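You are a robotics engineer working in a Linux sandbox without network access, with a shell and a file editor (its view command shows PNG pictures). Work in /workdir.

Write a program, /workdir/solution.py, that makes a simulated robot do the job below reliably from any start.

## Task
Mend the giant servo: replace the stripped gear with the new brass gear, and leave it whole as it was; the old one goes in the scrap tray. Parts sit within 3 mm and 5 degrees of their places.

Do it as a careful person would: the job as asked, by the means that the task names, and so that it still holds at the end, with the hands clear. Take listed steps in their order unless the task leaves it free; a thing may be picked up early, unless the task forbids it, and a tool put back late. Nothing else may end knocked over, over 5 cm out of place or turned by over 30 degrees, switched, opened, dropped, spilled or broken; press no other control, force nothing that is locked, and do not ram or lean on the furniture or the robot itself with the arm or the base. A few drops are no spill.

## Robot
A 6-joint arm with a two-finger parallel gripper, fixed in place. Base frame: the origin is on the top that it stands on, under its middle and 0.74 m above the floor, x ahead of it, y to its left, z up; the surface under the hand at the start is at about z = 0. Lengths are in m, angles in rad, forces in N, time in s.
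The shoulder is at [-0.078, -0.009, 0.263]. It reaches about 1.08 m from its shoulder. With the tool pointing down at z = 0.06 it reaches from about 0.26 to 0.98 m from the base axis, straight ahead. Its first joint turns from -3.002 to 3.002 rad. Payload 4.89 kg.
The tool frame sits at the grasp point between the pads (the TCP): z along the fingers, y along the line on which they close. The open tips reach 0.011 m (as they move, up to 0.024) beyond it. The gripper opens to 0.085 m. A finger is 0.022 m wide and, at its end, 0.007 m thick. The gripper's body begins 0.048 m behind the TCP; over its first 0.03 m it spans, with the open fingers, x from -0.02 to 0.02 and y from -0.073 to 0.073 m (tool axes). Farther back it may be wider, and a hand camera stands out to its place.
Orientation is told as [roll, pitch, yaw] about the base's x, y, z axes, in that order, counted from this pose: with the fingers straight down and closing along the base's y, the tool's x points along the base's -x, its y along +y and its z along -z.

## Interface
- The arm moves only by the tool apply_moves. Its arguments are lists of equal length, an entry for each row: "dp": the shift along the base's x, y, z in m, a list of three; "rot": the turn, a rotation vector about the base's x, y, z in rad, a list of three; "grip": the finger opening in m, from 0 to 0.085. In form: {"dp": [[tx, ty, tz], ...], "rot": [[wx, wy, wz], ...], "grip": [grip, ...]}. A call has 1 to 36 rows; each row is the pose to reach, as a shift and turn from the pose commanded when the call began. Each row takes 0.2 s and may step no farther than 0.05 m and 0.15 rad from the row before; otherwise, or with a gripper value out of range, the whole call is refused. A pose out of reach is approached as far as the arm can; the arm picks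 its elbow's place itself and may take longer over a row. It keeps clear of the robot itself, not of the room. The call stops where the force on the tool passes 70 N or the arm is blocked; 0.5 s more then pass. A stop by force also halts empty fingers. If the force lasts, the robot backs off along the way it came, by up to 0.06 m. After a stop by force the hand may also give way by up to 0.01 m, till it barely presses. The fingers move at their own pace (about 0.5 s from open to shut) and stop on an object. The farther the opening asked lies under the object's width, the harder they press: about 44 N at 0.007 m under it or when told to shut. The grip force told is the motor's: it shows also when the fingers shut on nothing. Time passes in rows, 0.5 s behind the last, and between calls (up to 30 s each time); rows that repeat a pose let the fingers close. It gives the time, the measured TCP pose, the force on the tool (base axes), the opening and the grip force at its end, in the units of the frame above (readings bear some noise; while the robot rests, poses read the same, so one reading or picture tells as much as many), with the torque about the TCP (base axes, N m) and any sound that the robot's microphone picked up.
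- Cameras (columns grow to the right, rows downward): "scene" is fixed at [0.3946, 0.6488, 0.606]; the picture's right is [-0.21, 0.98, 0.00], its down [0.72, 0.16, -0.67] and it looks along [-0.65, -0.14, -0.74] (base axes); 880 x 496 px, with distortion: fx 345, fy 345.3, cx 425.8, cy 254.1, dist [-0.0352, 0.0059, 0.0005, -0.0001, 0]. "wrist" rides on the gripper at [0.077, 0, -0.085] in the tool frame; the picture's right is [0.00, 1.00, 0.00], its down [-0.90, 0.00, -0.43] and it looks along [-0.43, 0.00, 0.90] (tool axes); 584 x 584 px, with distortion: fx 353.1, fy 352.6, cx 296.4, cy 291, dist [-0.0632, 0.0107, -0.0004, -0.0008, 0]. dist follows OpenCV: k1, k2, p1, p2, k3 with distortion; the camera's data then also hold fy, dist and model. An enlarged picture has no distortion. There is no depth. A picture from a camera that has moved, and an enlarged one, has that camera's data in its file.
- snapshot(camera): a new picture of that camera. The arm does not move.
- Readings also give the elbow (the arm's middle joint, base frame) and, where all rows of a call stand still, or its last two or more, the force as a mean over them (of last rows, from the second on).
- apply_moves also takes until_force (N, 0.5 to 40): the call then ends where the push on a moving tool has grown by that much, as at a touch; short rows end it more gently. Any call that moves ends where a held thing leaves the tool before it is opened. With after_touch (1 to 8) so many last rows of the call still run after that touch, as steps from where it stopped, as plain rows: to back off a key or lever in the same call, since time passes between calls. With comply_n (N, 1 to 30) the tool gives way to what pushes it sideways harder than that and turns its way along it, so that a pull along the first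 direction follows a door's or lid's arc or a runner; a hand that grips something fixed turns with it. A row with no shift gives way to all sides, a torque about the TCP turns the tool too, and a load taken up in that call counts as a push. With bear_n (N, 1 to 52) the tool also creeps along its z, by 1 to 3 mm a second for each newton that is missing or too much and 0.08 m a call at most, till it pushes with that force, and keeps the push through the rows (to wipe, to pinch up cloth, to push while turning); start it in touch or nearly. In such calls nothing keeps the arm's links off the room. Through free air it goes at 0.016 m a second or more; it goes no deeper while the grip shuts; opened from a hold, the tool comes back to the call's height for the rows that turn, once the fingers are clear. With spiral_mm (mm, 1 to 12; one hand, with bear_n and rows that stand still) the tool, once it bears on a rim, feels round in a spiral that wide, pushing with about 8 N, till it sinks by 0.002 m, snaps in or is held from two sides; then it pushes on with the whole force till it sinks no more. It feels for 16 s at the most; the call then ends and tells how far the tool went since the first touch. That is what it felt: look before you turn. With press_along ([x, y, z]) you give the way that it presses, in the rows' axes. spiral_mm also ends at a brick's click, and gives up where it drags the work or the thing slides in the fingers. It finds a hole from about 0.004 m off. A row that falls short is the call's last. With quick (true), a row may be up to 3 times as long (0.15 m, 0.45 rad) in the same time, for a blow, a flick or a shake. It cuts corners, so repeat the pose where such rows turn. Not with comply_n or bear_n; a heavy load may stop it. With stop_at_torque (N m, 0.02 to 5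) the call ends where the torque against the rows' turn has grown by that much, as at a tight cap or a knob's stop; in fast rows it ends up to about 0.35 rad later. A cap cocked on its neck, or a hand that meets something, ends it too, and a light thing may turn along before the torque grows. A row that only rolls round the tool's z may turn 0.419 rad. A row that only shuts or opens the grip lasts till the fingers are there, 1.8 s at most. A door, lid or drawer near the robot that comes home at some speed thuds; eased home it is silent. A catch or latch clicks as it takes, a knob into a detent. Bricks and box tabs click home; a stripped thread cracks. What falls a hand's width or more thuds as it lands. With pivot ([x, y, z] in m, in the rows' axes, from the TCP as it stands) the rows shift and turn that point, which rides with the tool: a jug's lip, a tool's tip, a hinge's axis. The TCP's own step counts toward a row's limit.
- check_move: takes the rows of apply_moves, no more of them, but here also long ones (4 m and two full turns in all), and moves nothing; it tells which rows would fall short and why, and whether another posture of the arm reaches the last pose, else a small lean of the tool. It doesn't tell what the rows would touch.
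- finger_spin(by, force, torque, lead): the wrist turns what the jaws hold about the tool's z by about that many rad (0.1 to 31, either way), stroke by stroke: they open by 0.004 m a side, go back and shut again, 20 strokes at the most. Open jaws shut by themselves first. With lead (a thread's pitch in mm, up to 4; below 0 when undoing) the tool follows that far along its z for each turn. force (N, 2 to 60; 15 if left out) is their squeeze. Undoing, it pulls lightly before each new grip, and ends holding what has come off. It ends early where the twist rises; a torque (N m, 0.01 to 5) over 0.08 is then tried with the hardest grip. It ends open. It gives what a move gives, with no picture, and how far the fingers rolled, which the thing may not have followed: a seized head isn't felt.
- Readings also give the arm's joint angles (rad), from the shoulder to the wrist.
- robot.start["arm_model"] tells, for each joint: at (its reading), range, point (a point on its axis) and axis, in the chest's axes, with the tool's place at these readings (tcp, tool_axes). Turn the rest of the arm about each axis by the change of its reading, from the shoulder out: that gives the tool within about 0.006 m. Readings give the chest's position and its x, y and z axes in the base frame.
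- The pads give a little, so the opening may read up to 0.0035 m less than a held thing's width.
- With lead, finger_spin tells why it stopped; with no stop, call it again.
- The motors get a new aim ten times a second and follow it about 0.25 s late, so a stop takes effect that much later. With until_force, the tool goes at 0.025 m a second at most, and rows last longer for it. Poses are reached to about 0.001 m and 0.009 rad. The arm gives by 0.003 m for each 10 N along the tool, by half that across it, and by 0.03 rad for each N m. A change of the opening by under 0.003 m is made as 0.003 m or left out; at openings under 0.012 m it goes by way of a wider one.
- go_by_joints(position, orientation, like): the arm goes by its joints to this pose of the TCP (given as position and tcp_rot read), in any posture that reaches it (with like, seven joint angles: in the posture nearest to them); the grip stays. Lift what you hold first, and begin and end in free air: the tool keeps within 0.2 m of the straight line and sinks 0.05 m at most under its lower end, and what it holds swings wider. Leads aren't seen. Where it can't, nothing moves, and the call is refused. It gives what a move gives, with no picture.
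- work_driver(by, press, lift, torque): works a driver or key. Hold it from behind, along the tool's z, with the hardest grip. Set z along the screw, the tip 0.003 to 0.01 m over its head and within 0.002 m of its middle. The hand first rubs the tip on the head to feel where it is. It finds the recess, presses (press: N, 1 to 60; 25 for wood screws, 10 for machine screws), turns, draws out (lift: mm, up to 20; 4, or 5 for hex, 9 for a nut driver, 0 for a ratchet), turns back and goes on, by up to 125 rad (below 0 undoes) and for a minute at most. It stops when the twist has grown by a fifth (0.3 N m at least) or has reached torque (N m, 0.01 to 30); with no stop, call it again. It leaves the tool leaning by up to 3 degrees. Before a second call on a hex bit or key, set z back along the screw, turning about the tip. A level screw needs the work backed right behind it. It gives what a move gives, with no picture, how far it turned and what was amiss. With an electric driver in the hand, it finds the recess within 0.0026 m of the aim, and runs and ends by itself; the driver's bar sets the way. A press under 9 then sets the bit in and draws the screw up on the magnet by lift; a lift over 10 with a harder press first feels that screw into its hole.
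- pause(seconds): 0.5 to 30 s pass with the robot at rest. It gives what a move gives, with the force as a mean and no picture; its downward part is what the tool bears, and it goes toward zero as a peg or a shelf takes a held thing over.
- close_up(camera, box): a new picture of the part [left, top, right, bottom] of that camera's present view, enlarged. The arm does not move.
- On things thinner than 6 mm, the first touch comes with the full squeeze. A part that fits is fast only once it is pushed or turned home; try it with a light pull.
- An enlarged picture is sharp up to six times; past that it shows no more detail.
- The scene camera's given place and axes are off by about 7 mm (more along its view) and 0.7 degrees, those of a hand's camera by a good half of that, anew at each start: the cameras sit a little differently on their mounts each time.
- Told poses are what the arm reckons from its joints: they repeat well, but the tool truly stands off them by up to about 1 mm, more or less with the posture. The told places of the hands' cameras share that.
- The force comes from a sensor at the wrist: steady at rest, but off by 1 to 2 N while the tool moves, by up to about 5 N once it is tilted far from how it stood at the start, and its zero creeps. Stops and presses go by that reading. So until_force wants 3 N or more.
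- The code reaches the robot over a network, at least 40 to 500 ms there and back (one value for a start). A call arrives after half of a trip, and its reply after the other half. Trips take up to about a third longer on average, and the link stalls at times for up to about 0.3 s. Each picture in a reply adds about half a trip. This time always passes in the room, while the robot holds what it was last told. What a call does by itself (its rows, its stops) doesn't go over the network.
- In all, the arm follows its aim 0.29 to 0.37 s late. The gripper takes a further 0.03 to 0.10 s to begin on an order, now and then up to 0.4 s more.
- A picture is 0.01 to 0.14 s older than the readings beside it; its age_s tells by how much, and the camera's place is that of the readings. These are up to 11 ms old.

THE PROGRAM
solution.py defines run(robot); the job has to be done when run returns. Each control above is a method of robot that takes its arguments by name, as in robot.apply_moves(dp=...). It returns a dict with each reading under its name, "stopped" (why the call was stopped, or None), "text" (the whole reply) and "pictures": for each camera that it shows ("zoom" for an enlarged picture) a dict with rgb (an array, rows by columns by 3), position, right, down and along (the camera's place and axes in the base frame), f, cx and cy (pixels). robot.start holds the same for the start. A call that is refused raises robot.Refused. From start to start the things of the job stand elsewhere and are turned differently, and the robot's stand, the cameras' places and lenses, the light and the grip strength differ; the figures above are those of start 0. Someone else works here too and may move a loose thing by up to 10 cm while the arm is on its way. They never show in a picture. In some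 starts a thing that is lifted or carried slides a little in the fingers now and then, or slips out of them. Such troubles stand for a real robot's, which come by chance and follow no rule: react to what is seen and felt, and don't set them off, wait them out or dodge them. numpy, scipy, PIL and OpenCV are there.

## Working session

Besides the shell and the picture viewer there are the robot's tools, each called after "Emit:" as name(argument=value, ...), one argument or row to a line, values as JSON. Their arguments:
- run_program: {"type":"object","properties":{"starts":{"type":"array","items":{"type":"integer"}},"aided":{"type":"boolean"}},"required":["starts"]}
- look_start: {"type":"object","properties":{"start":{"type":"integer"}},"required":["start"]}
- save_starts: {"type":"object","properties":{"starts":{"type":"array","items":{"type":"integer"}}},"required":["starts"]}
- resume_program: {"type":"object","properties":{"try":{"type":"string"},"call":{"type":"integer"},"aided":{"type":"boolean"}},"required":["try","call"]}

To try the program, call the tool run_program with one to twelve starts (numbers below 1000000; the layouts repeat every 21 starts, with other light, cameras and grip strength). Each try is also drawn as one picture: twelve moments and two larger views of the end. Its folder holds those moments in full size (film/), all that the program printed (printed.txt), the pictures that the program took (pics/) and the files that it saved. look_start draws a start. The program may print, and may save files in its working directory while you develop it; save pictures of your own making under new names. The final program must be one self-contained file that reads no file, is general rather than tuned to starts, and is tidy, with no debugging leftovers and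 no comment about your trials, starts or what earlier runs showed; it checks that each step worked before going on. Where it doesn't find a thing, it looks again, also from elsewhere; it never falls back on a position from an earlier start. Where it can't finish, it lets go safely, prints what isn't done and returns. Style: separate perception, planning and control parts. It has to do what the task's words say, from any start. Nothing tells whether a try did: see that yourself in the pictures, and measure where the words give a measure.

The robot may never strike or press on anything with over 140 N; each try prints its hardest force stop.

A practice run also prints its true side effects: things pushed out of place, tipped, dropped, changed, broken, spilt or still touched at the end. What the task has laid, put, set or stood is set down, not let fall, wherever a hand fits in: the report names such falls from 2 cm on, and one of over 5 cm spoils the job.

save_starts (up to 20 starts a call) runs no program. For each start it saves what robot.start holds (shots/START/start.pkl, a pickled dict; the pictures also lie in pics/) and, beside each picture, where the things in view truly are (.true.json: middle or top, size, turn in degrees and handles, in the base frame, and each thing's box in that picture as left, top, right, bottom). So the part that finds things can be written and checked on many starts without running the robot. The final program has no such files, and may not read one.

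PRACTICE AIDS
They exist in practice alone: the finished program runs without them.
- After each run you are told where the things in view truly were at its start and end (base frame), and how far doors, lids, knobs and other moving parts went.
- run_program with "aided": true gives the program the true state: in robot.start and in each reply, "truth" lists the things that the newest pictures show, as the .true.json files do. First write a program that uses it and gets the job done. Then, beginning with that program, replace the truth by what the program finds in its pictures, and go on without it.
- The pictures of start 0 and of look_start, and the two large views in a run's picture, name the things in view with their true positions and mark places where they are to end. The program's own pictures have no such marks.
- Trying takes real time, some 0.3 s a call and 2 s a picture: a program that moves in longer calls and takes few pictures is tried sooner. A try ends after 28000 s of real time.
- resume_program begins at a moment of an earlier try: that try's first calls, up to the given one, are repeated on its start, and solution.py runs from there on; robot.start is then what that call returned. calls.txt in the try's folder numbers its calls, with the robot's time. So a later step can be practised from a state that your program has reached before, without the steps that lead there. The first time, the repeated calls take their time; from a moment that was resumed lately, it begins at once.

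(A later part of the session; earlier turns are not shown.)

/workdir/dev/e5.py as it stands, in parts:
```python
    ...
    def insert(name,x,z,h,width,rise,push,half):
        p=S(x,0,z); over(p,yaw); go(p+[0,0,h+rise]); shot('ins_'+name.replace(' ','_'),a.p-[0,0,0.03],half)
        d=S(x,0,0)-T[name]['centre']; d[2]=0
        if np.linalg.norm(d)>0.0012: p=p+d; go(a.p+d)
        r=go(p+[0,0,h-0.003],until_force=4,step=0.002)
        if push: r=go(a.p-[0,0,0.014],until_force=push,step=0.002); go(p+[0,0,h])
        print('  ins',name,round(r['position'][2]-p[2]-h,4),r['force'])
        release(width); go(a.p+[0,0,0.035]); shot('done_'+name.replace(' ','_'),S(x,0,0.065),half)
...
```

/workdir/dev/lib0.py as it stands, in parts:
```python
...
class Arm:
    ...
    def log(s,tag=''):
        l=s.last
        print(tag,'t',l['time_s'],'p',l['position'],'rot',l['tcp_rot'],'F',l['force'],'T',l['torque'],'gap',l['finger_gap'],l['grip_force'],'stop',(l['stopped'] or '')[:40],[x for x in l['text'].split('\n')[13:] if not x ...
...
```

Emit:
run_program(
  starts=[1,2,5,6,9,13],
  aided=true,
)

```text
start 1: the program ran to its end; ended at 198 s after 145 calls; force stops 0; side effects: none; picture: runs/008_start1/film.png
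truly, at the start (base frame, m): new brass gear middle [0.505, -0.003, 0.006], turned 10.0 degrees; gear cover middle [0.52, -0.057, 0.063], turned 0.0 degrees; horn disc middle [0.543, -0.057, 0.081], turned 0.0 degrees; scrap tray top [0.651, 0.003, 0.004], turned -83.0 degrees; servo leaflet middle [0.51, 0.215, 0.133], turned -3.0 degrees
truly, at the end (base frame, m): gear cover middle [0.52, -0.057, 0.063], turned 0.0 degrees; horn disc middle [0.543, -0.057, 0.081], turned 0.0 degrees; stripped gear middle [0.652, 0.003, 0.01], turned 0.0 degrees; scrap tray top [0.651, 0.003, 0.004], turned -83.0 degrees; scrap tray middle [0.651, 0.003, 0.011], turned -83.0 degrees; servo leaflet middle [0.51, 0.215, 0.133], turned -3.0 degrees; rover aerial middle [0.827, -0.005, 0.044], turned 0.0 degrees; aerial block middle [0.827, -0.005, 0.007], turned 0.0 degrees; rover receiver middle [0.833, -0.077, 0.008], turned -10.0 degrees; rover wheel middle [0.905, -0.06, 0.032], turned -157.0 degrees; motor clamp middle [0.931, 0.012, 0.017], turned 0.0 degrees; wheel rack middle [0.931, -0.006, 0.009], turned 0.0 degrees; thumb nut middle [0.931, 0.062, 0.012], turned 0.0 degrees; rover wheel middle [0.957, -0.06, 0.032], turned -157.0 degrees
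   29.8 heard: pop
   49.3 heard: pop
  ins new brass gear 0.0002 [0.3, 0.5, 0.7]
  ins output gear -0.0 [1.0, 0.6, 0.2]
   169.9 heard: snap
  ins gear cover -0.0002 [1.0, 0.0, 1.2]
   194.0 heard: snap
SLID 195.1 horn disc [-0.4  0.2 20.6] [ 0.2 -0.1 19.1] tilt 1 yaw 0.0 gap 0.032 tcp [0.5431, -0.0569, 0.1021] [0.543, -0.057, 0.083]
  ins horn disc -0.0017 [1.0, 0.7, 0.5]
END [('new brass gear', [0.525, -0.057, 0.063], 101.0, 0), ('gear cover', [0.52, -0.057, 0.063], 0.0, 0), ('horn disc', [0.543, -0.057, 0.081], 0.0, 0), ('output gear', [0.543, -0.057, 0.067], 0.0, 0), ('stripped gear', [0.652, 0.003, 0.01], 0.0, 0), ('gear motor', [1.047, -0.02, 0.01], -180.0, 90)]

start 2: the program crashed; ended at 107 s after 77 calls; force stops 0; side effects: none; picture: runs/008_start2/film.png
truly, at the start (base frame, m): new brass gear middle [0.777, -0.653, -0.054], turned 177.0 degrees; gear cover middle [0.693, -0.57, 0.003], turned -90.0 degrees; horn disc middle [0.693, -0.593, 0.021], turned -90.0 degrees; scrap tray top [0.595, -0.714, -0.056], turned -127.0 degrees
truly, at the end (base frame, m): new brass gear middle [0.777, -0.653, -0.054], turned 177.0 degrees; output gear middle [0.583, -0.55, -0.045], turned -90.0 degrees; stripped gear middle [0.595, -0.714, -0.05], turned -90.0 degrees; scrap tray top [0.595, -0.714, -0.056], turned -127.0 degrees; scrap tray middle [0.595, -0.714, -0.049], turned -127.0 degrees; rover aerial middle [0.745, -0.877, -0.016], turned -90.0 degrees; rover receiver middle [0.673, -0.883, -0.052], turned -100.0 degrees; aerial block middle [0.745, -0.877, -0.053], turned -90.0 degrees; rover wheel middle [0.69, -0.955, -0.028], turned 113.0 degrees; servo leaflet middle [0.969, -0.61, 0.073], turned -103.0 degrees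; wheel rack middle [0.744, -0.981, -0.051], turned -90.0 degrees; motor clamp middle [0.762, -0.981, -0.043], turned -90.0 degrees; rover wheel middle [0.69, -1.007, -0.028], turned 113.0 degrees; thumb nut middle [0.812, -0.981, -0.048], turned -90.0 degrees; gear motor middle [0.67, -1.097, -0.05], turned 90.0 degrees; gear motor middle [0.73, -1.097, -0.05], turned 90.0 degrees
   30.6 heard: pop
   50.0 heard: pop
Traceback (most recent call last):
  File "solution.py", line 134, in run
    try: f(); break
         ~^^
  File "solution.py", line 128, in <lambda>
    lambda: insert('new brass gear',0.005,0.056,pick('new brass gear',0.006,0.0097,0.025,gy),0.0097,0.02,0,0.035),
                                                ~~~~^^^^^^^^^^^^^^^^^^^^^^^^^^^^^^^^^^^^^^^^
  File "solution.py", line 85, in pick
    shot('pre_'+name.replace(' ','_'),p,half)
    ~~~~^^^^^^^^^^^^^^^^^^^^^^^^^^^^^^^^^^^^^
  File "solution.py", line 77, in shot
    pickle.dump(r,open(f'{cnt[0]:02d}_{name}.pkl','wb')); upd(r)
                                                          ~~~^^^
  File "solution.py", line 54, in upd
    if o and t['name']!=held[0] and t['name']!='rover wheel' and t['name']!='rover motor' and np.linalg.norm(np.array(o['centre'])-t['centre'])>0.003: print('MOVED',r['time_s'],t['name'],o['centre'],o['yaw'],'->',t['centre'],t['yaw'],t.get('tilt'),'tcp',r['position'])
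                                                                                                                                                                     ~^^^^^^^^^^
KeyError: 'time_s'

start 5: the program ran to its end; ended at 194 s after 145 calls; force stops 0; side effects: none; picture: runs/008_start5/film.png
truly, at the start (base frame, m): new brass gear middle [0.593, -0.29, 0.006], turned -19.0 degrees; gear cover middle [0.52, -0.157, 0.063], turned 0.0 degrees; horn disc middle [0.543, -0.157, 0.081], turned 0.0 degrees; scrap tray top [0.634, -0.17, 0.004], turned -98.0 degrees; servo leaflet middle [0.587, 0.074, 0.133], turned 0.0 degrees; rover aerial middle [0.827, -0.105, 0.044], turned 0.0 degrees; scrap tray middle [0.634, -0.17, 0.011], turned -98.0 degrees; aerial block middle [0.827, -0.105, 0.007], turned 0.0 degrees
truly, at the end (base frame, m): gear cover middle [0.52, -0.157, 0.063], turned 0.0 degrees; horn disc middle [0.543, -0.157, 0.081], turned -16.0 degrees; stripped gear middle [0.634, -0.17, 0.01], turned -31.0 degrees; scrap tray top [0.634, -0.17, 0.004], turned -98.0 degrees; scrap tray middle [0.634, -0.17, 0.011], turned -98.0 degrees; servo leaflet middle [0.587, 0.074, 0.133], turned 0.0 degrees; rover aerial middle [0.827, -0.105, 0.044], turned 0.0 degrees; aerial block middle [0.827, -0.105, 0.007], turned 0.0 degrees; rover receiver middle [0.833, -0.177, 0.008], turned -10.0 degrees; rover wheel middle [0.905, -0.16, 0.032], turned -157.0 degrees; motor clamp middle [0.931, -0.088, 0.017], turned 0.0 degrees; wheel rack middle [0.931, -0.106, 0.009], turned 0.0 degrees; thumb nut middle [0.931, -0.038, 0.012], turned 0.0 degrees; rover wheel middle [0.957, -0.16, 0.032], turned -157.0 degrees
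   28.8 heard: pop
   47.8 heard: pop
SLID 53.7 gear cover [ 0.5 -0.2 19.8] [-0.1 -0.6 22.1] tilt 0 yaw 0.0 gap 0.0378 tcp [0.3998, -0.2374, 0.0391] [0.4, -0.238, 0.017]
  ins new brass gear 0.0003 [0.8, -0.2, 0.6]
  ins output gear -0.0 [0.2, 0.1, 0.1]
   165.2 heard: snap
  ins gear cover -0.0001 [0.1, 0.1, 0.6]
   189.6 heard: snap
  ins horn disc -0.0011 [-0.3, 0.0, -0.9]
END [('new brass gear', [0.525, -0.157, 0.063], -20.0, 0), ('gear cover', [0.52, -0.157, 0.063], 0.0, 0), ('horn disc', [0.543, -0.157, 0.081], -16.0, 0), ('output gear', [0.543, -0.157, 0.067], 1.0, 0), ('stripped gear', [0.634, -0.17, 0.01], -31.0, 0), ('gear motor', [1.047, -0.18, 0.01], -180.0, 90)]

start 6: the program ran to its end; ended at 187 s after 145 calls; force stops 0; side effects: none; picture: runs/008_start6/film.png
truly, at the start (base frame, m): new brass gear middle [0.698, -0.472, -0.054], turned 41.0 degrees; gear cover middle [0.693, -0.57, 0.003], turned -90.0 degrees; horn disc middle [0.693, -0.593, 0.021], turned -90.0 degrees; scrap tray top [0.572, -0.713, -0.056], turned -75.0 degrees
truly, at the end (base frame, m): gear cover middle [0.693, -0.57, 0.003], turned -90.0 degrees; horn disc middle [0.693, -0.593, 0.021], turned -90.0 degrees; stripped gear middle [0.572, -0.713, -0.05], turned -90.0 degrees; scrap tray top [0.572, -0.713, -0.056], turned -75.0 degrees; scrap tray middle [0.572, -0.713, -0.049], turned -75.0 degrees; servo leaflet middle [0.911, -0.452, 0.073], turned -105.0 degrees; rover aerial middle [0.745, -0.877, -0.016], turned -90.0 degrees; aerial block middle [0.745, -0.877, -0.053], turned -90.0 degrees; rover receiver middle [0.673, -0.883, -0.052], turned -100.0 degrees; rover wheel middle [0.69, -0.955, -0.028], turned 113.0 degrees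; motor clamp middle [0.762, -0.981, -0.043], turned -90.0 degrees; wheel rack middle [0.744, -0.981, -0.051], turned -90.0 degrees; thumb nut middle [0.812, -0.981, -0.048], turned -90.0 degrees; rover wheel middle [0.69, -1.007, -0.028], turned 113.0 degrees
   27.4 heard: pop
   45.6 heard: pop
MOVED 91.2 gear motor [0.67, -1.097, -0.05] 90.0 -> [0.73, -1.097, -0.05] 90.0 90 tcp [0.5718, -0.7134, -0.0181]
MOVED 93.2 gear motor [0.73, -1.097, -0.05] 90.0 -> [0.67, -1.097, -0.05] 90.0 90 tcp [0.5719, -0.7134, -0.0262]
MOVED 93.2 gear motor [0.67, -1.097, -0.05] 90.0 -> [0.73, -1.097, -0.05] 90.0 90 tcp [0.5719, -0.7134, -0.0262]
MOVED 94.4 gear motor [0.73, -1.097, -0.05] 90.0 -> [0.67, -1.097, -0.05] 90.0 90 tcp [0.5719, -0.7134, -0.0263]
MOVED 94.4 gear motor [0.67, -1.097, -0.05] 90.0 -> [0.73, -1.097, -0.05] 90.0 90 tcp [0.5719, -0.7134, -0.0263]
MOVED 95.8 gear motor [0.73, -1.097, -0.05] 90.0 -> [0.67, -1.097, -0.05] 90.0 90 tcp [0.5719, -0.7138, 0.0749]
  ins new brass gear 0.0002 [-1.1, -0.7, 1.0]
  ins output gear -0.0005 [-1.0, -0.5, 0.5]
   160.2 heard: snap
  ins gear cover -0.0002 [-5.9, 5.3, 23.6]
   183.2 heard: snap
  ins horn disc 0.0 [-3.0, 0.5, 1.4]
END [('new brass gear', [0.693, -0.575, 0.003], 41.0, 0), ('gear cover', [0.693, -0.57, 0.003], -90.0, 0), ('horn disc', [0.693, -0.593, 0.021], -90.0, 0), ('output gear', [0.693, -0.593, 0.007], -90.0, 0), ('stripped gear', [0.572, -0.713, -0.05], -90.0, 0), ('gear motor', [0.67, -1.097, -0.05], 90.0, 90)]

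start 9: the program ran to its end; ended at 533 s after 505 calls; force stops 0; side effects: none; picture: runs/008_start9/film.png
truly, at the start (base frame, m): new brass gear middle [0.605, -0.707, -0.054], turned -79.0 degrees; gear cover middle [0.693, -0.57, 0.003], turned -90.0 degrees; horn disc middle [0.693, -0.593, 0.021], turned -90.0 degrees; scrap tray top [0.762, -0.741, -0.056], turned 3.0 degrees
truly, at the end (base frame, m): new brass gear middle [0.605, -0.707, -0.054], turned -79.0 degrees; output gear middle [0.582, -0.55, -0.045], turned -90.0 degrees; gear cover middle [0.612, -0.45, -0.049], turned -90.0 degrees; horn disc middle [0.693, -0.46, -0.054], turned -90.0 degrees; stripped gear middle [0.72, -0.646, -0.054], turned -89.0 degrees; scrap tray top [0.762, -0.741, -0.056], turned 3.0 degrees; servo leaflet middle [0.966, -0.517, 0.073], turned -98.0 degrees; scrap tray middle [0.762, -0.741, -0.049], turned 3.0 degrees
.08, 0.038, 0.022], 'yaw': -90.0, 'tilt': 0, 'foot_top_z': [-0.06, -0.038]}
MISSED gear cover 0.0261
MISSED gear cover 0.0261
MISSED gear cover 0.0261
SLID 387.7 gear cover [-95.4  40.5  19.8] [-95.3  40.6  27.6] tilt 0 yaw -90.0 gap 0.0539 tcp [0.5715, -0.3546, -0.0215] [0.612, -0.45, -0.049]
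LOST {'name': 'gear cover', 'centre': [0.612, -0.45, -0.049], 'size': [0.08, 0.038, 0.022], 'yaw': -90.0, 'tilt': 0, 'foot_top_z': [-0.06, -0.038]}
MISSED gear cover 0.0261
MISSED gear cover 0.0261
MISSED gear cover 0.0261
SLID 415.9 gear cover [-95.1  40.7  19.2] [-94.8  40.4  28.2] tilt 0 yaw -90.0 gap 0.0539 tcp [0.5717, -0.3551, -0.0209] [0.612, -0.45, -0.049]
LOST {'name': 'gear cover', 'centre': [0.612, -0.45, -0.049], 'size': [0.08, 0.038, 0.022], 'yaw': -90.0, 'tilt': 0, 'foot_top_z': [-0.06, -0.038]}
MISSED horn disc 0.02
MISSED horn disc 0.02
MISSED horn disc 0.02
SLID 444.2 horn disc [-95.3  39.9  20.3] [-95.   39.9  28.5] tilt 0 yaw -90.0 gap 0.0481 tcp [0.6532, -0.365, -0.0253] [0.693, -0.46, -0.054]
LOST {'name': 'horn disc', 'centre': [0.693, -0.46, -0.054], 'size': [0.032, 0.032, 0.011], 'yaw': -90.0, 'tilt': 0, 'foot_top_z': [-0.06, -0.049]}
MISSED horn disc 0.02
MISSED horn disc 0.02
MISSED horn disc 0.02
SLID 472.1 horn disc [-95.2  39.9  20.8] [-95.2  39.7  28. ] tilt 0 yaw -90.0 gap 0.0481 tcp [0.6534, -0.3648, -0.0258] [0.693, -0.46, -0.054]
LOST {'name': 'horn disc', 'centre': [0.693, -0.46, -0.054], 'size': [0.032, 0.032, 0.011], 'yaw': -90.0, 'tilt': 0, 'foot_top_z': [-0.06, -0.049]}
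MISSED horn disc 0.02
MISSED horn disc 0.02
MISSED horn disc 0.02
SLID 500.1 horn disc [-95.   40.   20.7] [-95.2  39.8  28.4] tilt 0 yaw -90.0 gap 0.0481 tcp [0.6533, -0.3648, -0.0254] [0.693, -0.46, -0.054]
LOST {'name': 'horn disc', 'centre': [0.693, -0.46, -0.054], 'size': [0.032, 0.032, 0.011], 'yaw': -90.0, 'tilt': 0, 'foot_top_z': [-0.06, -0.049]}
MISSED horn disc 0.02
MISSED horn disc 0.02
MISSED horn disc 0.02
SLID 528.4 horn disc [-95.4  39.7  20.3] [-95.1  39.9  29.1] tilt 0 yaw -90.0 gap 0.0481 tcp [0.6532, -0.3648, -0.0249] [0.693, -0.46, -0.054]
LOST {'name': 'horn disc', 'centre': [0.693, -0.46, -0.054], 'size': [0.032, 0.032, 0.011], 'yaw': -90.0, 'tilt': 0, 'foot_top_z': [-0.06, -0.049]}
END [('new brass gear', [0.605, -0.707, -0.054], -79.0, 0), ('gear cover', [0.612, -0.45, -0.049], -90.0, 0), ('horn disc', [0.693, -0.46, -0.054], -90.0, 0), ('output gear', [0.582, -0.55, -0.045], -90.0, 0), ('stripped gear', [0.72, -0.646, -0.054], -89.0, 0)]

start 13: the program crashed; ended at 98 s after 68 calls; force stops 0; side effects: servo gear worn is still touched; picture: runs/008_start13/film.png
truly, at the start (base frame, m): new brass gear middle [0.156, 0.663, 0.006], turned -54.0 degrees; gear cover middle [0.257, 0.52, 0.063], turned 90.0 degrees; horn disc middle [0.257, 0.543, 0.081], turned 90.0 degrees; scrap tray top [0.33, 0.699, 0.004], turned 156.0 degrees; scrap tray middle [0.33, 0.699, 0.011], turned 156.0 degrees
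truly, at the end (base frame, m): new brass gear middle [0.156, 0.663, 0.006], turned -54.0 degrees; output gear middle [0.368, 0.5, 0.015], turned 90.0 degrees; gear cover middle [0.336, 0.4, 0.011], turned 90.0 degrees; horn disc middle [0.257, 0.41, 0.006], turned 90.0 degrees; stripped gear middle [0.33, 0.698, 0.113], turned 65.0 degrees; scrap tray top [0.33, 0.699, 0.004], turned 156.0 degrees; scrap tray middle [0.33, 0.699, 0.011], turned 156.0 degrees; rover receiver middle [0.277, 0.833, 0.008], turned 80.0 degrees; rover aerial middle [0.205, 0.827, 0.044], turned 90.0 degrees; aerial block middle [0.205, 0.827, 0.007], turned 90.0 degrees; rover wheel middle [0.26, 0.905, 0.032], turned -67.0 degrees; rover wheel middle [0.26, 0.957, 0.032], turned -67.0 degrees; wheel rack middle [0.206, 0.931, 0.009], turned 90.0 degrees; motor clamp middle [0.188, 0.931, 0.017], turned 90.0 degrees; thumb nut middle [0.138, 0.931, 0.012], turned 90.0 degrees; gear motor middle [0.28, 1.047, 0.01], turned -90.0 degrees
   31.4 heard: pop
   51.7 heard: pop
MOVED 97.5 gear motor [0.28, 1.047, 0.01] -90.0 -> [0.22, 1.047, 0.01] -90.0 90 tcp [0.3298, 0.6981, 0.1353]
Traceback (most recent call last):
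  File "solution.py", line 134, in run
    try: f(); break
         ~^^
  File "solution.py", line 127, in <lambda>
    lambda: scrap(pick('stripped gear',0.006,0.0097,0.025)),
            ~~~~~^^^^^^^^^^^^^^^^^^^^^^^^^^^^^^^^^^^^^^^^^^
  File "solution.py", line 122, in scrap
    over(T['scrap tray']['centre'],yaw); shot('tray',T['scrap tray']['centre'],0.08)
                                         ~~~~^^^^^^^^^^^^^^^^^^^^^^^^^^^^^^^^^^^^^^^
  File "solution.py", line 77, in shot
    pickle.dump(r,open(f'{cnt[0]:02d}_{name}.pkl','wb')); upd(r)
                                                          ~~~^^^
  File "solution.py", line 54, in upd
    if o and t['name']!=held[0] and t['name']!='rover wheel' and t['name']!='rover motor' and np.linalg.norm(np.array(o['centre'])-t['centre'])>0.003: print('MOVED',r['time_s'],t['name'],o['centre'],o['yaw'],'->',t['centre'],t['yaw'],t.get('tilt'),'tcp',r['position'])
                                                                                                                                                                     ~^^^^^^^^^^
KeyError: 'time_s'
```

```bash
cd /workdir; cut -c1-250 runs/008_start9/printed.txt | head -20; ls runs/008_start9/*.pkl | head -30 | tr '\n' ' '; sed -n 60,80p runs/008_start9/calls.txt | tr '\n' ';'
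```

```text
   24.4 heard: pop
   40.0 heard: pop
MISSED new brass gear 0.0
MISSED new brass gear 0.0
MISSED new brass gear 0.0
SLID 105.6 new brass gear [-95.2  40.4  22.9] [-95.1  40.5  31.6] tilt 0 yaw -79.0 gap 0.0261 tcp [0.5647, -0.6119, -0.0222] [0.605, -0.707, -0.054]
LOST {'name': 'new brass gear', 'centre': [0.605, -0.707, -0.054], 'size': [0.023, 0.023, 0.012], 'yaw': -79.0, 'tilt': 0, 'foot_top_z': [-0.06, -0.047]}
MISSED new brass gear 0.0
MISSED new brass gear 0.0
MISSED new brass gear 0.0
SLID 132.9 new brass gear [-95.6  40.2  23.4] [-95.2  40.1  31.4] tilt 0 yaw -79.0 gap 0.0261 tcp [0.5651, -0.6118, -0.0225] [0.605, -0.707, -0.054]
LOST {'name': 'new brass gear', 'centre': [0.605, -0.707, -0.054], 'size': [0.023, 0.023, 0.012], 'yaw': -79.0, 'tilt': 0, 'foot_top_z': [-0.06, -0.047]}
MISSED new brass gear 0.0
MISSED new brass gear 0.0
MISSED new brass gear 0.0
SLID 160.1 new brass gear [-95.6  39.6  23.2] [-95.4  39.7  31.8] tilt 0 yaw -79.0 gap 0.0261 tcp [0.5654, -0.6116, -0.022] [0.605, -0.707, -0.054]
LOST {'name': 'new brass gear', 'centre': [0.605, -0.707, -0.054], 'size': [0.023, 0.023, 0.012], 'yaw': -79.0, 'tilt': 0, 'foot_top_z': [-0.06, -0.047]}
MISSED new brass gear 0.0
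MISSED new brass gear 0.0
MISSED new brass gear 0.0
runs/008_start9/01_over.pkl runs/008_start9/02_overz.pkl runs/008_start9/03_cal0.pkl runs/008_start9/04_fing.pkl runs/008_start9/05_cal1.pkl runs/008_start9/06_cal2.pkl runs/008_start9/07_cal3.pkl runs/008_start9/08_pre_horn_disc.pkl runs/008_start9/09_held_horn_disc.pkl runs/008_start9/100_lostzoom.pkl runs/008_start9/101_pre_horn_disc.pkl runs/008_start9/102_pre_horn_disc.pkl runs/008_start9/103_pre_horn_disc.pkl runs/008_start9/104_lost.pkl runs/008_start9/105_lostwide.pkl runs/008_start9/106_lostzoom.pkl runs/008_start9/107_pre_horn_disc.pkl runs/008_start9/108_pre_horn_disc.pkl runs/008_start9/109_pre_horn_disc.pkl runs/008_start9/10_pre_gear_cover.pkl runs/008_start9/110_lost.pkl runs/008_start9/111_lostwide.pkl runs/008_start9/112_lostzoom.pkl runs/008_start9/11_held_gear_cover.pkl runs/008_start9/12_pre_output_gear.pkl runs/008_start9/13_held_output_gear.pkl runs/008_start9/14_pre_stripped_gear.pkl runs/008_start9/15_held_stripped_gear.pkl runs/008_start9/16_tray.pkl runs/008_start9/17_pre_new_brass_gear.pkl 60 67.8 s close_up;61 69.6 s apply_moves;62 70.7 s apply_moves;63 72.1 s apply_moves;64 73.2 s apply_moves;65 73.2 s close_up;66 74.1 s apply_moves;67 75.5 s apply_moves;68 75.6 s close_up;69 76.5 s apply_moves;70 77.3 s apply_moves;71 78.6 s apply_moves;72 80.5 s apply_moves;73 81.5 s apply_moves;74 82.9 s apply_moves;75 84.7 s apply_moves;76 85.7 s apply_moves;77 85.8 s close_up;78 87.6 s apply_moves;79 88.6 s apply_moves;80 89.7 s apply_moves;
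```

```bash
cd /workdir; cat > dev/vis.py <<'EOF'
import cv2
import numpy as np
from scipy.spatial.transform import Rotation

MM = 0.001
UP = np.array([0.0, 0.0, 1.0])


# ---------------------------------------------------------------- geometry

def turn(vector):
    return Rotation.from_rotvec(vector).as_matrix()


def turn_z(angle):
    return turn(UP * angle)


def unit(vector):
    return vector / np.maximum(np.linalg.norm(vector, axis=-1, keepdims=True), 1e-12)


def wrap(angle, period=2 * np.pi):
    return (angle + period / 2) % period - period / 2


class Pose:
    """A rigid placement: position p and rotation matrix R."""

    def __init__(self, p=(0, 0, 0), R=None):
        self.p = np.array(p, float)
        self.R = np.eye(3) if R is None else np.array(R, float)

    def __matmul__(self, other):
        return Pose(self(other.p), self.R @ other.R)

    def __call__(self, points):
        return np.asarray(points, float) @ self.R.T + self.p

    def inverse(self):
        return Pose(-self.p @ self.R, self.R.T)

    def shifted(self, shift):
        return Pose(self.p + shift, self.R)

    def nudged(self, step):
        """Shifted by step[:3] and turned about its origin by step[3:], in its own axes."""
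        return self @ Pose(step[:3], turn(step[3:]))

    @property
    def yaw(self):
        return np.arctan2(self.R[1, 0] - self.R[0, 1], self.R[0, 0] + self.R[1, 1])

    @property
    def tilt(self):
        return np.arccos(np.clip(self.R[2, 2], -1, 1))


# ---------------------------------------------------------------- shapes

class Shape:
    """Edges to be matched to a picture and solids that hide them. Sizes are given in mm."""

    def __init__(self, pitch=1.0):
        self.pitch = pitch
        self.points, self.tangents, self.faces = np.zeros((3, 0, 3))
        self.boxes, self.cylinders, self.outlined = [], [], []

    def _add(self, points, tangents, face):
        self.points = np.vstack([self.points, points * MM])
        self.tangents = np.vstack([self.tangents, unit(np.broadcast_to(tangents, points.shape))])
        self.faces = np.vstack([self.faces, np.tile(UP * face, (len(points), 1))])

    def line(self, a, b, face=0):
        a, b = np.array(a, float), np.array(b, float)
        count = max(1, round(np.linalg.norm(b - a) / self.pitch))
        self._add(a + np.outer((np.arange(count) + 0.5) / count, b - a), b - a, face)

    def circle(self, radius, z, at=(0, 0), face=0):
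        count = max(12, round(2 * np.pi * radius / self.pitch))
        angle = np.arange(count) * 2 * np.pi / count
        cos, sin, zero = np.cos(angle), np.sin(angle), np.zeros(count)
        self._add(np.c_[at[0] + radius * cos, at[1] + radius * sin, zero + z], np.c_[-sin, cos, zero], face)

    def rectangle(self, length, width, z, at=(0, 0), corner=0.0):
        x, y = length / 2, width / 2
        for s in (-1, 1):
            self.line((at[0] - x + corner, at[1] + s * y, z), (at[0] + x - corner, at[1] + s * y, z))
            self.line((at[0] + s * x, at[1] - y + corner, z), (at[0] + s * x, at[1] + y - corner, z))

    def block(self, length, width, low, high, at=(0, 0), edges=True):
        self.boxes.append((np.array([at[0] - length / 2, at[1] - width / 2, low]) * MM,
                           np.array([at[0] + length / 2, at[1] + width / 2, high]) * MM))
        if edges:
            self.rectangle(length, width, low, at)
            self.rectangle(length, width, high, at)
            for x in (at[0] - length / 2, at[0] + length / 2):
                for y in (at[1] - width / 2, at[1] + width / 2):
                    self.line((x, y, low), (x, y, high))

    def rod(self, radius, low, high, at=(0, 0), rims=(), outline=False):
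        self.cylinders.append(np.array([*at, radius, low, high]) * MM)
        if outline:
            self.outlined.append(self.cylinders[-1])
        for z in rims:
            self.circle(radius, z, at)

    def teeth(self, count, tip, root, low, high, phase=0.0, widths=(0.12, 0.28), faces=(-1, 1)):
        """A spur gear; widths are half a tooth at its tip and at its root, in pitches."""
        self.rod((tip + root) / 2, low, high)
        step = 2 * np.pi / count
        profile = [(-widths[1], root), (-widths[0], tip), (widths[0], tip), (widths[1], root), (1 - widths[1], root)]
        for face in faces:
            for tooth in range(count):
                corners = [(r * np.cos((tooth + phase + a) * step), r * np.sin((tooth + phase + a) * step),
                            high if face > 0 else low) for a, r in profile]
                for a, b in zip(corners, corners[1:]):
                    self.line(a, b, face)

    def hides(self, points, eye, skin=0.15 * MM):
        """Which of the points lie behind a solid, seen from the eye; all in the shape's frame."""
        ray = eye - points
        ray[np.abs(ray) < 1e-9] = 1e-9
        hidden = np.zeros(len(points), bool)
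        for low, high in self.boxes:
            a, b = (low + skin - points) / ray, (high - skin - points) / ray
            hidden |= np.maximum(np.minimum(a, b).max(1), 0) < np.minimum(np.maximum(a, b).min(1), 1)
        flat = (ray[:, :2] ** 2).sum(1)
        for x, y, radius, low, high in self.cylinders:
            offset = points[:, :2] - (x, y)
            middle = -(offset * ray[:, :2]).sum(1) / flat
            half = np.sqrt(np.maximum(middle ** 2 - ((offset ** 2).sum(1) - (radius - skin) ** 2) / flat, 0))
            a, b = (low + skin - points[:, 2]) / ray[:, 2], (high - skin - points[:, 2]) / ray[:, 2]
            enter = np.maximum(np.maximum(middle - half, np.minimum(a, b)), 0)
            hidden |= enter < np.minimum(np.minimum(middle + half, np.maximum(a, b)), 1)
        return hidden

    def edges(self, eye):
        """Points and tangents of the edges that show from the eye, in the shape's frame."""
        facing = (unit(eye - self.points) * self.faces).sum(1) >= 0.15 * np.abs(self.faces[:, 2])
        points, tangents = [self.points[facing]], [self.tangents[facing]]
        for x, y, radius, low, high in self.outlined:
            toward = eye[:2] - (x, y)
            if np.linalg.norm(toward) > 2 * radius:
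                z = np.arange(low + self.pitch * MM / 2, high, self.pitch * MM)
                for side in (-1, 1):
                    angle = np.arctan2(toward[1], toward[0]) + side * np.arccos(radius / np.linalg.norm(toward))
                    points.append(np.c_[0 * z + x + radius * np.cos(angle), 0 * z + y + radius * np.sin(angle), z])
                    tangents.append(np.tile(UP, (len(z), 1)))
        points, tangents = np.vstack(points), np.vstack(tangents)
        shows = ~self.hides(points, eye)
        return points[shows], tangents[shows]


# ---------------------------------------------------------------- pictures

class View:
    """An undistorted picture and the pose of the camera that took it."""

    def __init__(self, picture, correction=Pose()):
        self.f, self.centre = picture["f"], np.array([picture["cx"], picture["cy"]])
        rgb = np.ascontiguousarray(picture["rgb"])
        if picture.get("dist") is not None:
            lens = np.array([[self.f, 0, self.centre[0]], [0, picture.get("fy", self.f), self.centre[1]], [0, 0, 1]])
            ideal = lens.copy()
            ideal[1, 1] = self.f
            rgb = cv2.undistort(rgb, lens, np.array(picture["dist"], float), None, ideal)
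        self.rgb = rgb.astype(np.float32)
        self.size = np.array(rgb.shape[1::-1])
        axes = np.array([picture["right"], picture["down"], picture["along"]]).T
        self.told = Pose(picture["position"], Rotation.from_matrix(axes).as_matrix())
        self.pose = self.told @ correction
        self._gradients, self._fields = {}, {}

    def project(self, points, pose=None):
        local = (pose or self.pose).inverse()(points)
        return local[..., :2] / np.maximum(local[..., 2:], 1e-3) * self.f + self.centre

    def rays(self, pixels):
        flat = (np.asarray(pixels, float) - self.centre) / self.f
        return np.concatenate([flat, np.ones_like(flat[..., :1])], -1) @ self.pose.R.T

    def at_height(self, pixels, z):
        rays = self.rays(pixels)
        return self.pose.p + rays * (z - self.pose.p[2]) / np.minimum(rays[..., 2:], -1e-3)

    def scale(self, point):
        """Pixels to the metre at a point."""
        return self.f / max(self.pose.inverse()(point)[2], 1e-3)

    def contains(self, pixels, margin=0):
        return ((pixels >= margin) & (pixels <= self.size - 1 - margin)).all(-1)

    def gradients(self, blur):
        """Gradients of the logarithm of each colour, scaled to the height of the step that makes them."""
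        if blur not in self._gradients:
            smooth = np.log(cv2.GaussianBlur(self.rgb, (0, 0), 0.6) + 40)
            smooth = cv2.GaussianBlur(smooth, (0, 0), blur) * (np.hypot(blur, 1.0) * 2.5 / 8)
            self._gradients[blur] = cv2.Sobel(smooth, cv2.CV_32F, 1, 0), cv2.Sobel(smooth, cv2.CV_32F, 0, 1)
        return self._gradients[blur]

    def directions(self, blur):
        """Edge direction at each pixel as a doubled angle, with a length near 1 on a clear edge."""
        if blur not in self._fields:
            gx, gy = self.gradients(blur)
            xx, yy, xy = (gx * gx).mean(2), (gy * gy).mean(2), (gx * gy).mean(2)
            level = xx + yy + 0.04 ** 2 + 0.15 * cv2.GaussianBlur(xx + yy, (0, 0), 2.5 * blur)
            self._fields[blur] = np.dstack([xx - yy, 2 * xy]) / level[..., None]
        return self._fields[blur]


def sample(image, pixels):
    pixels = np.asarray(pixels, np.float32)
    return cv2.remap(image, pixels[..., 0], pixels[..., 1], cv2.INTER_LINEAR)


def outline(view, shape, pose, covers=()):
    """The edge points of a placed shape that show in a view, with their pixels and normals there."""
    points, tangents = shape.edges(pose.inverse()(view.pose.p))
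    world = pose(points)
    pixels = view.project(world)
    along = view.project(pose(points + tangents * 1e-4)) - pixels
    shows = view.contains(pixels, 4) & (np.linalg.norm(along, axis=1) > 0.25e-4 * view.scale(pose.p))
    for cover, where in covers:
        back = where.inverse()
        shows &= ~cover.hides(back(world), back(view.pose.p), skin=-0.2 * MM)
    return points[shows], pixels[shows], unit(along[shows])[:, ::-1] * (1, -1)


def find_edges(view, pixels, normals, reach, blur):
    """For each pixel, the offset along its normal to the likeliest edge, and how clear that is (0 to 1)."""
    offsets = np.arange(-np.ceil(reach) - 1, np.ceil(reach) + 1.1, 0.5)
    spots = pixels[:, None] + offsets[:, None] * normals[:, None]
    gx, gy = (sample(g, spots) for g in view.gradients(blur))
    nx, ny = normals[:, 0, None, None], normals[:, 1, None, None]
    across = np.sqrt(((gx * nx + gy * ny) ** 2).mean(2))
    aligned = across ** 2 / ((gx ** 2 + gy ** 2).mean(2) + 1e-9)
    left, middle, right = across[:, :-2], across[:, 1:-1], across[:, 2:]
    clear = ((middle >= left) & (middle > right)) * aligned[:, 1:-1] ** 3 * middle ** 2 / (middle ** 2 + 0.04 ** 2)
    best = np.argmax(clear * middle ** 0.3 * np.exp(-(offsets[1:-1] / reach) ** 2), 1)
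    pick = np.arange(len(pixels)), best
    bend = np.minimum(left[pick] - 2 * middle[pick] + right[pick], -1e-9)
    return offsets[1:-1][best] + np.clip(0.25 * (left[pick] - right[pick]) / bend, -0.25, 0.25), clear[pick]


def adjust(scene, spread, reaches, blur=1.2):
    """Fits parameters to the pictures' edges.

    scene(x) lists (view, camera pose, shape, pose, covers) for the parameters x, spread is how far each
    of them is expected to be from 0, and reaches is how far to look for an edge in each round, in pixels.
    Returns the parameters and, for each item of the scene, the share of its edges that were met.
    """
    spread = np.asarray(spread, float)
    x = np.zeros(len(spread))
    for reach in reaches:
        found = []
        for view, camera, shape, pose, covers in scene(x * spread):
            view.pose = camera
            points, pixels, normals = outline(view, shape, pose, covers)
            offset, clear = find_edges(view, pixels, normals, reach, blur) if len(points) else np.zeros((2, 0))
            found.append((points, pixels + offset[:, None] * normals, normals, clear))

        def misses(x):
            return [((view.project(pose(points), camera) - goals) * normals).sum(1)
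                    for (view, camera, _, pose, _), (points, goals, normals, _) in zip(scene(x * spread), found)]

        clear = np.concatenate([item[3] for item in found])
        start = np.concatenate(misses(x))
        slope = np.array([np.concatenate(misses(x + 1e-3 * e)) - start for e in np.eye(len(x))]).T * 1e3
        step = np.zeros(len(x))
        for _ in range(6):
            weight = 0.25 * clear / (1 + ((start + slope @ step) / max(0.4 * reach, 1.0)) ** 2) ** 2
            step = -np.linalg.solve(slope.T * weight @ slope + np.eye(len(x)), slope.T @ (weight * start) + x)
        x = x + step
    met = [float(np.sum(item[3] * np.exp(-(miss / 1.6) ** 4)) / max(len(miss), 20)) for item, miss in zip(found, misses(x))]
    return x * spread, met


def best_shift(view, shape, pose, radius, blur, covers=()):
    """The shift in pixels, within a radius, that best lays a placed shape on the picture, and its score."""
    _, pixels, normals = outline(view, shape, pose, covers)
    if len(pixels) < 20:
        return np.zeros(2), 0.0
    stride = max(1, int(blur))
    field = view.directions(blur)[::stride, ::stride]
    cells, reach = np.rint(pixels / stride).astype(int), int(radius / stride) + 1
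    low, high = cells.min(0), cells.max(0)
    stencil = np.zeros((*(high - low + 1)[::-1], 2), np.float32)
    np.add.at(stencil, tuple((cells - low).T[::-1]),
              np.c_[normals[:, 0] ** 2 - normals[:, 1] ** 2, 2 * normals[:, 0] * normals[:, 1]])
    field = cv2.copyMakeBorder(field, *[reach + 1] * 4, cv2.BORDER_CONSTANT)
    window = field[low[1] + 1:high[1] + 2 * reach + 2, low[0] + 1:high[0] + 2 * reach + 2]
    scores = cv2.matchTemplate(window, stencil, cv2.TM_CCORR) / len(pixels)
    _, score, _, place = cv2.minMaxLoc(scores)
    return (np.array(place) - reach) * float(stride), score
EOF
cat > dev/util.py <<'EOF'
import pickle,glob,sys,os
sys.path.insert(0,'/workdir/dev')
import numpy as np, cv2
np.set_printoptions(precision=3,suppress=True,linewidth=170)
def load(run,name,k=0):
    f=sorted(glob.glob(f'/workdir/runs/{run}/*{name}.pkl'))[k]; r=pickle.load(open(f,'rb'))
    r['pic']=list(r['pictures'].values())[0]; r['T']={t['name']:t for t in r.get('truth',[])}
    return r
def draw(V,view,items,k=1):
    im=np.ascontiguousarray(view.rgb[:,:,::-1].astype(np.uint8))
    if k!=1: im=cv2.resize(im,None,fx=k,fy=k,interpolation=cv2.INTER_CUBIC)
    for it in items:
        _,px,n=V.outline(view,*it)
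        for p in px: cv2.circle(im,tuple(np.rint(((p+0.5)*k-0.5)*16).astype(int)),12,(0,0,255),-1,cv2.LINE_AA,4)
    return im
def grid(ims,cols,name='/workdir/pics/a.png',sz=None):
    if sz: ims=[cv2.resize(i,None,fx=sz/max(i.shape[:2]),fy=sz/max(i.shape[:2]),interpolation=cv2.INTER_AREA) for i in ims]
    H=max(i.shape[0] for i in ims); W=max(i.shape[1] for i in ims)
    ims=[cv2.copyMakeBorder(i,0,H-i.shape[0],0,W-i.shape[1],0) for i in ims]
    while len(ims)%cols: ims.append(np.zeros_like(ims[0]))
    cv2.imwrite(name,np.vstack([np.hstack(ims[i:i+cols]) for i in range(0,len(ims),cols)]))
EOF
cat > dev/g1.py <<'EOF'
from util import *
import vis as V
from vis import *
def servo(g):
    s=Shape(1.5)
    s.block(g['cl'],g['cw'],52,g['ct'])
    s.rod(g['hr'],g['hb'],g['ht']-0.5,(g['hx'],0),rims=[g['hb']],outline=True)
    for k in range(8): s.circle(g['holer'],g['ht'],(g['hx']+g['holeR']*np.cos(k*np.pi/4),g['holeR']*np.sin(k*np.pi/4)))
    s.block(80,38,6,52,edges=False)
    return s
g=dict(cl=80,cw=38,ct=73,hr=16,hb=79,ht=86,hx=23,holer=1.1,holeR=12.2)
run='008_start5'
rs=[load(run,n) for n in ['cal0','cal1','cal2','cal3']]
t=rs[0]['T']['gear cover']; P=Pose([*t['centre'][:2],t['foot_top_z'][0]-0.052],turn_z(np.radians(t['yaw'])))
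vs=[View(r['pic']) for r in rs]; S=servo(g)
sh=[best_shift(v,S,P,50,3) for v in vs]; print(sh)
from scipy.optimize import least_squares
pts=P(S.points[::10]); goals=[v.project(pts)+s[0] for v,s in zip(vs,sh)]
sp=np.array([.004]*3+[.007]*3)
x=least_squares(lambda x: np.concatenate([(v.project(pts,v.told.nudged(x*sp))-gg).ravel()*0.1 for v,gg in zip(vs,goals)]+[x]),np.zeros(6)).x
C=Pose().nudged(x*sp); print(x*sp*1e3)
def scene(x): return [(v,v.told@C.nudged(x[:6]),S,P.nudged(x[6:]),()) for v in vs]
x,met=adjust(scene,list(sp)+[.002]*3+[.002,.002,.01],[12,8,8,5,5,3,3,2,2]); print(x*1e3,met)
C=C.nudged(x[:6]); P=P.nudged(x[6:]); print(C.p*1e3,P.p)
grid([draw(V,v,[(S,P)]) for v in vs]+[load(run,n)['pic']['rgb'][:,:,::-1] for n in ['fing','overz']],3)
EOF
cd dev; python3 g1.py
```

```text
Traceback (most recent call last):
  File "/workdir/dev/g1.py", line 16, in <module>
    sh=[best_shift(v,S,P,50,3) for v in vs]; print(sh)
        ~~~~~~~~~~^^^^^^^^^^^^
  File "/workdir/dev/vis.py", line 285, in best_shift
    field = view.directions(blur)[::stride, ::stride]
            ~~~~~~~~~~~~~~~^^^^^^
  File "/workdir/dev/vis.py", line 205, in directions
    gx, gy = self.gradients(blur)
             ~~~~~~~~~~~~~~^^^^^^
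  File "/workdir/dev/vis.py", line 199, in gradients
    self._gradients[blur] = cv2.Sobel(smooth, cv2.CV_32F, 1, 0), cv2.Sobel(smooth, cv2.CV_32F, 0, 1)
                            ~~~~~~~~~^^^^^^^^^^^^^^^^^^^^^^^^^^
cv2.error: OpenCV(4.12.0) /io/opencv/modules/imgproc/src/filter.simd.hpp:3096: error: (-213:The function/feature is not implemented) Unsupported combination of buffer format (=22), and destination format (=21) in function 'getLinearColumnFilter'
```

View /workdir/pics/a.png

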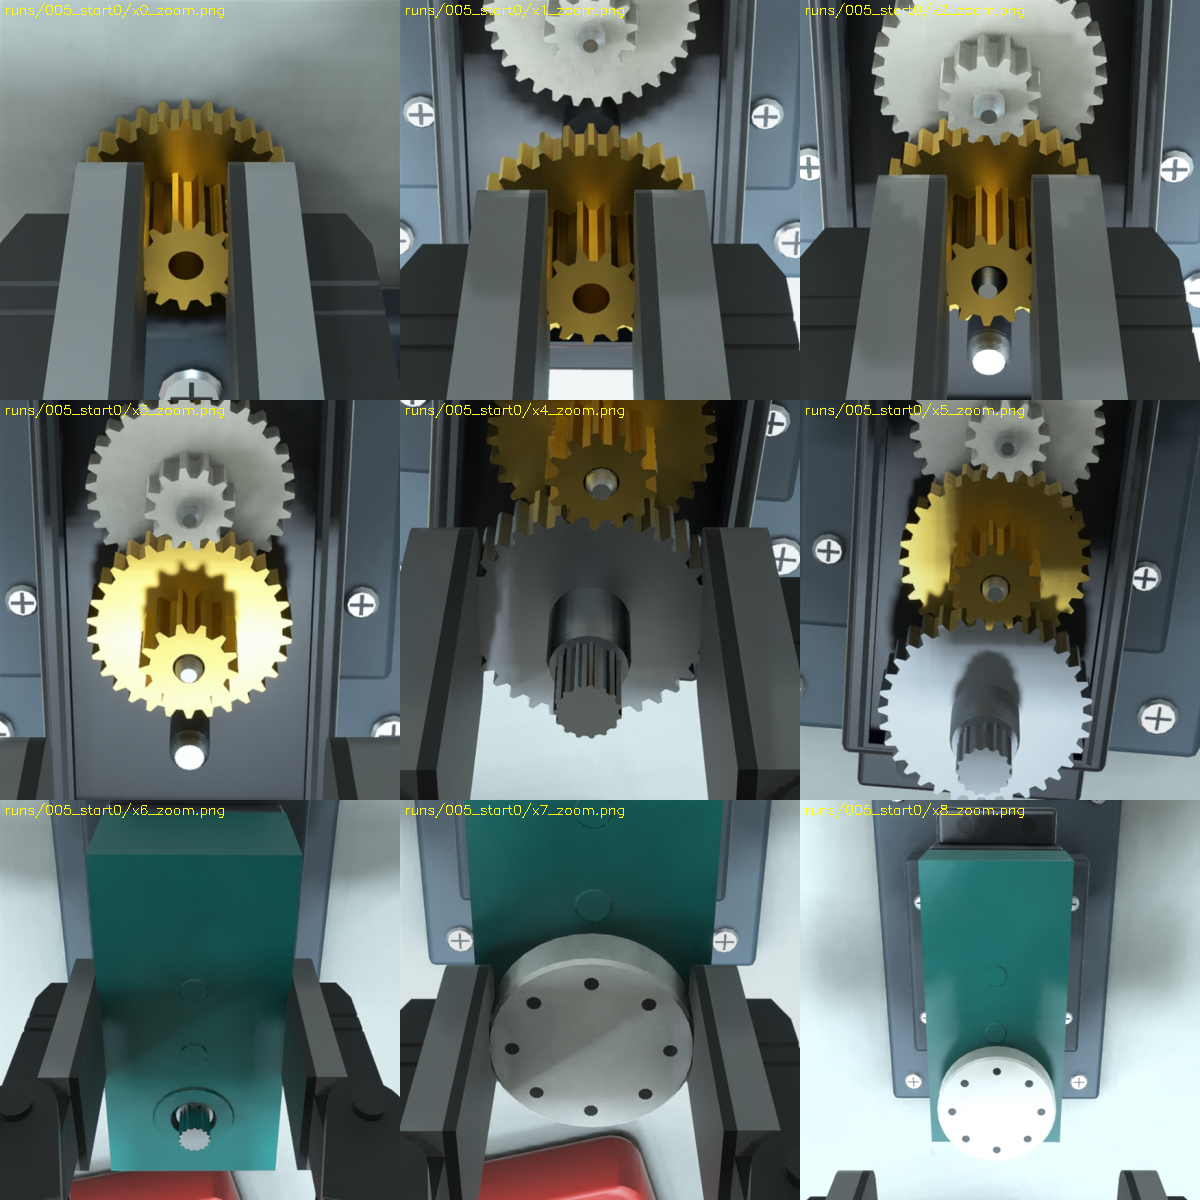

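```bash
cd /workdir/dev; sed -i 's/\* (np.hypot(blur, 1.0) \* 2.5 \/ 8)/* float(np.hypot(blur, 1.0) * 2.5 \/ 8)/' vis.py; python3 g1.py
```

```text
[(array([12.,  6.]), 0.48915645480155945), (array([12.,  9.]), 0.5318002700805664), (array([12.,  9.]), 0.5101677775382996), (array([15., 15.]), 0.5698468685150146)]
[-2.056 -1.163  1.655  5.331 -4.813  3.575]
[ -0.344  -1.918   5.784 -13.924   3.493   1.299  -1.555  -0.026   0.594  -0.552   1.341  -0.585] [0.7886617339234212, 0.6791322560787622, 0.7331415503947621, 0.8518079306398301]
[-2.421 -3.113  7.427] [ 0.518 -0.157  0.001]
```

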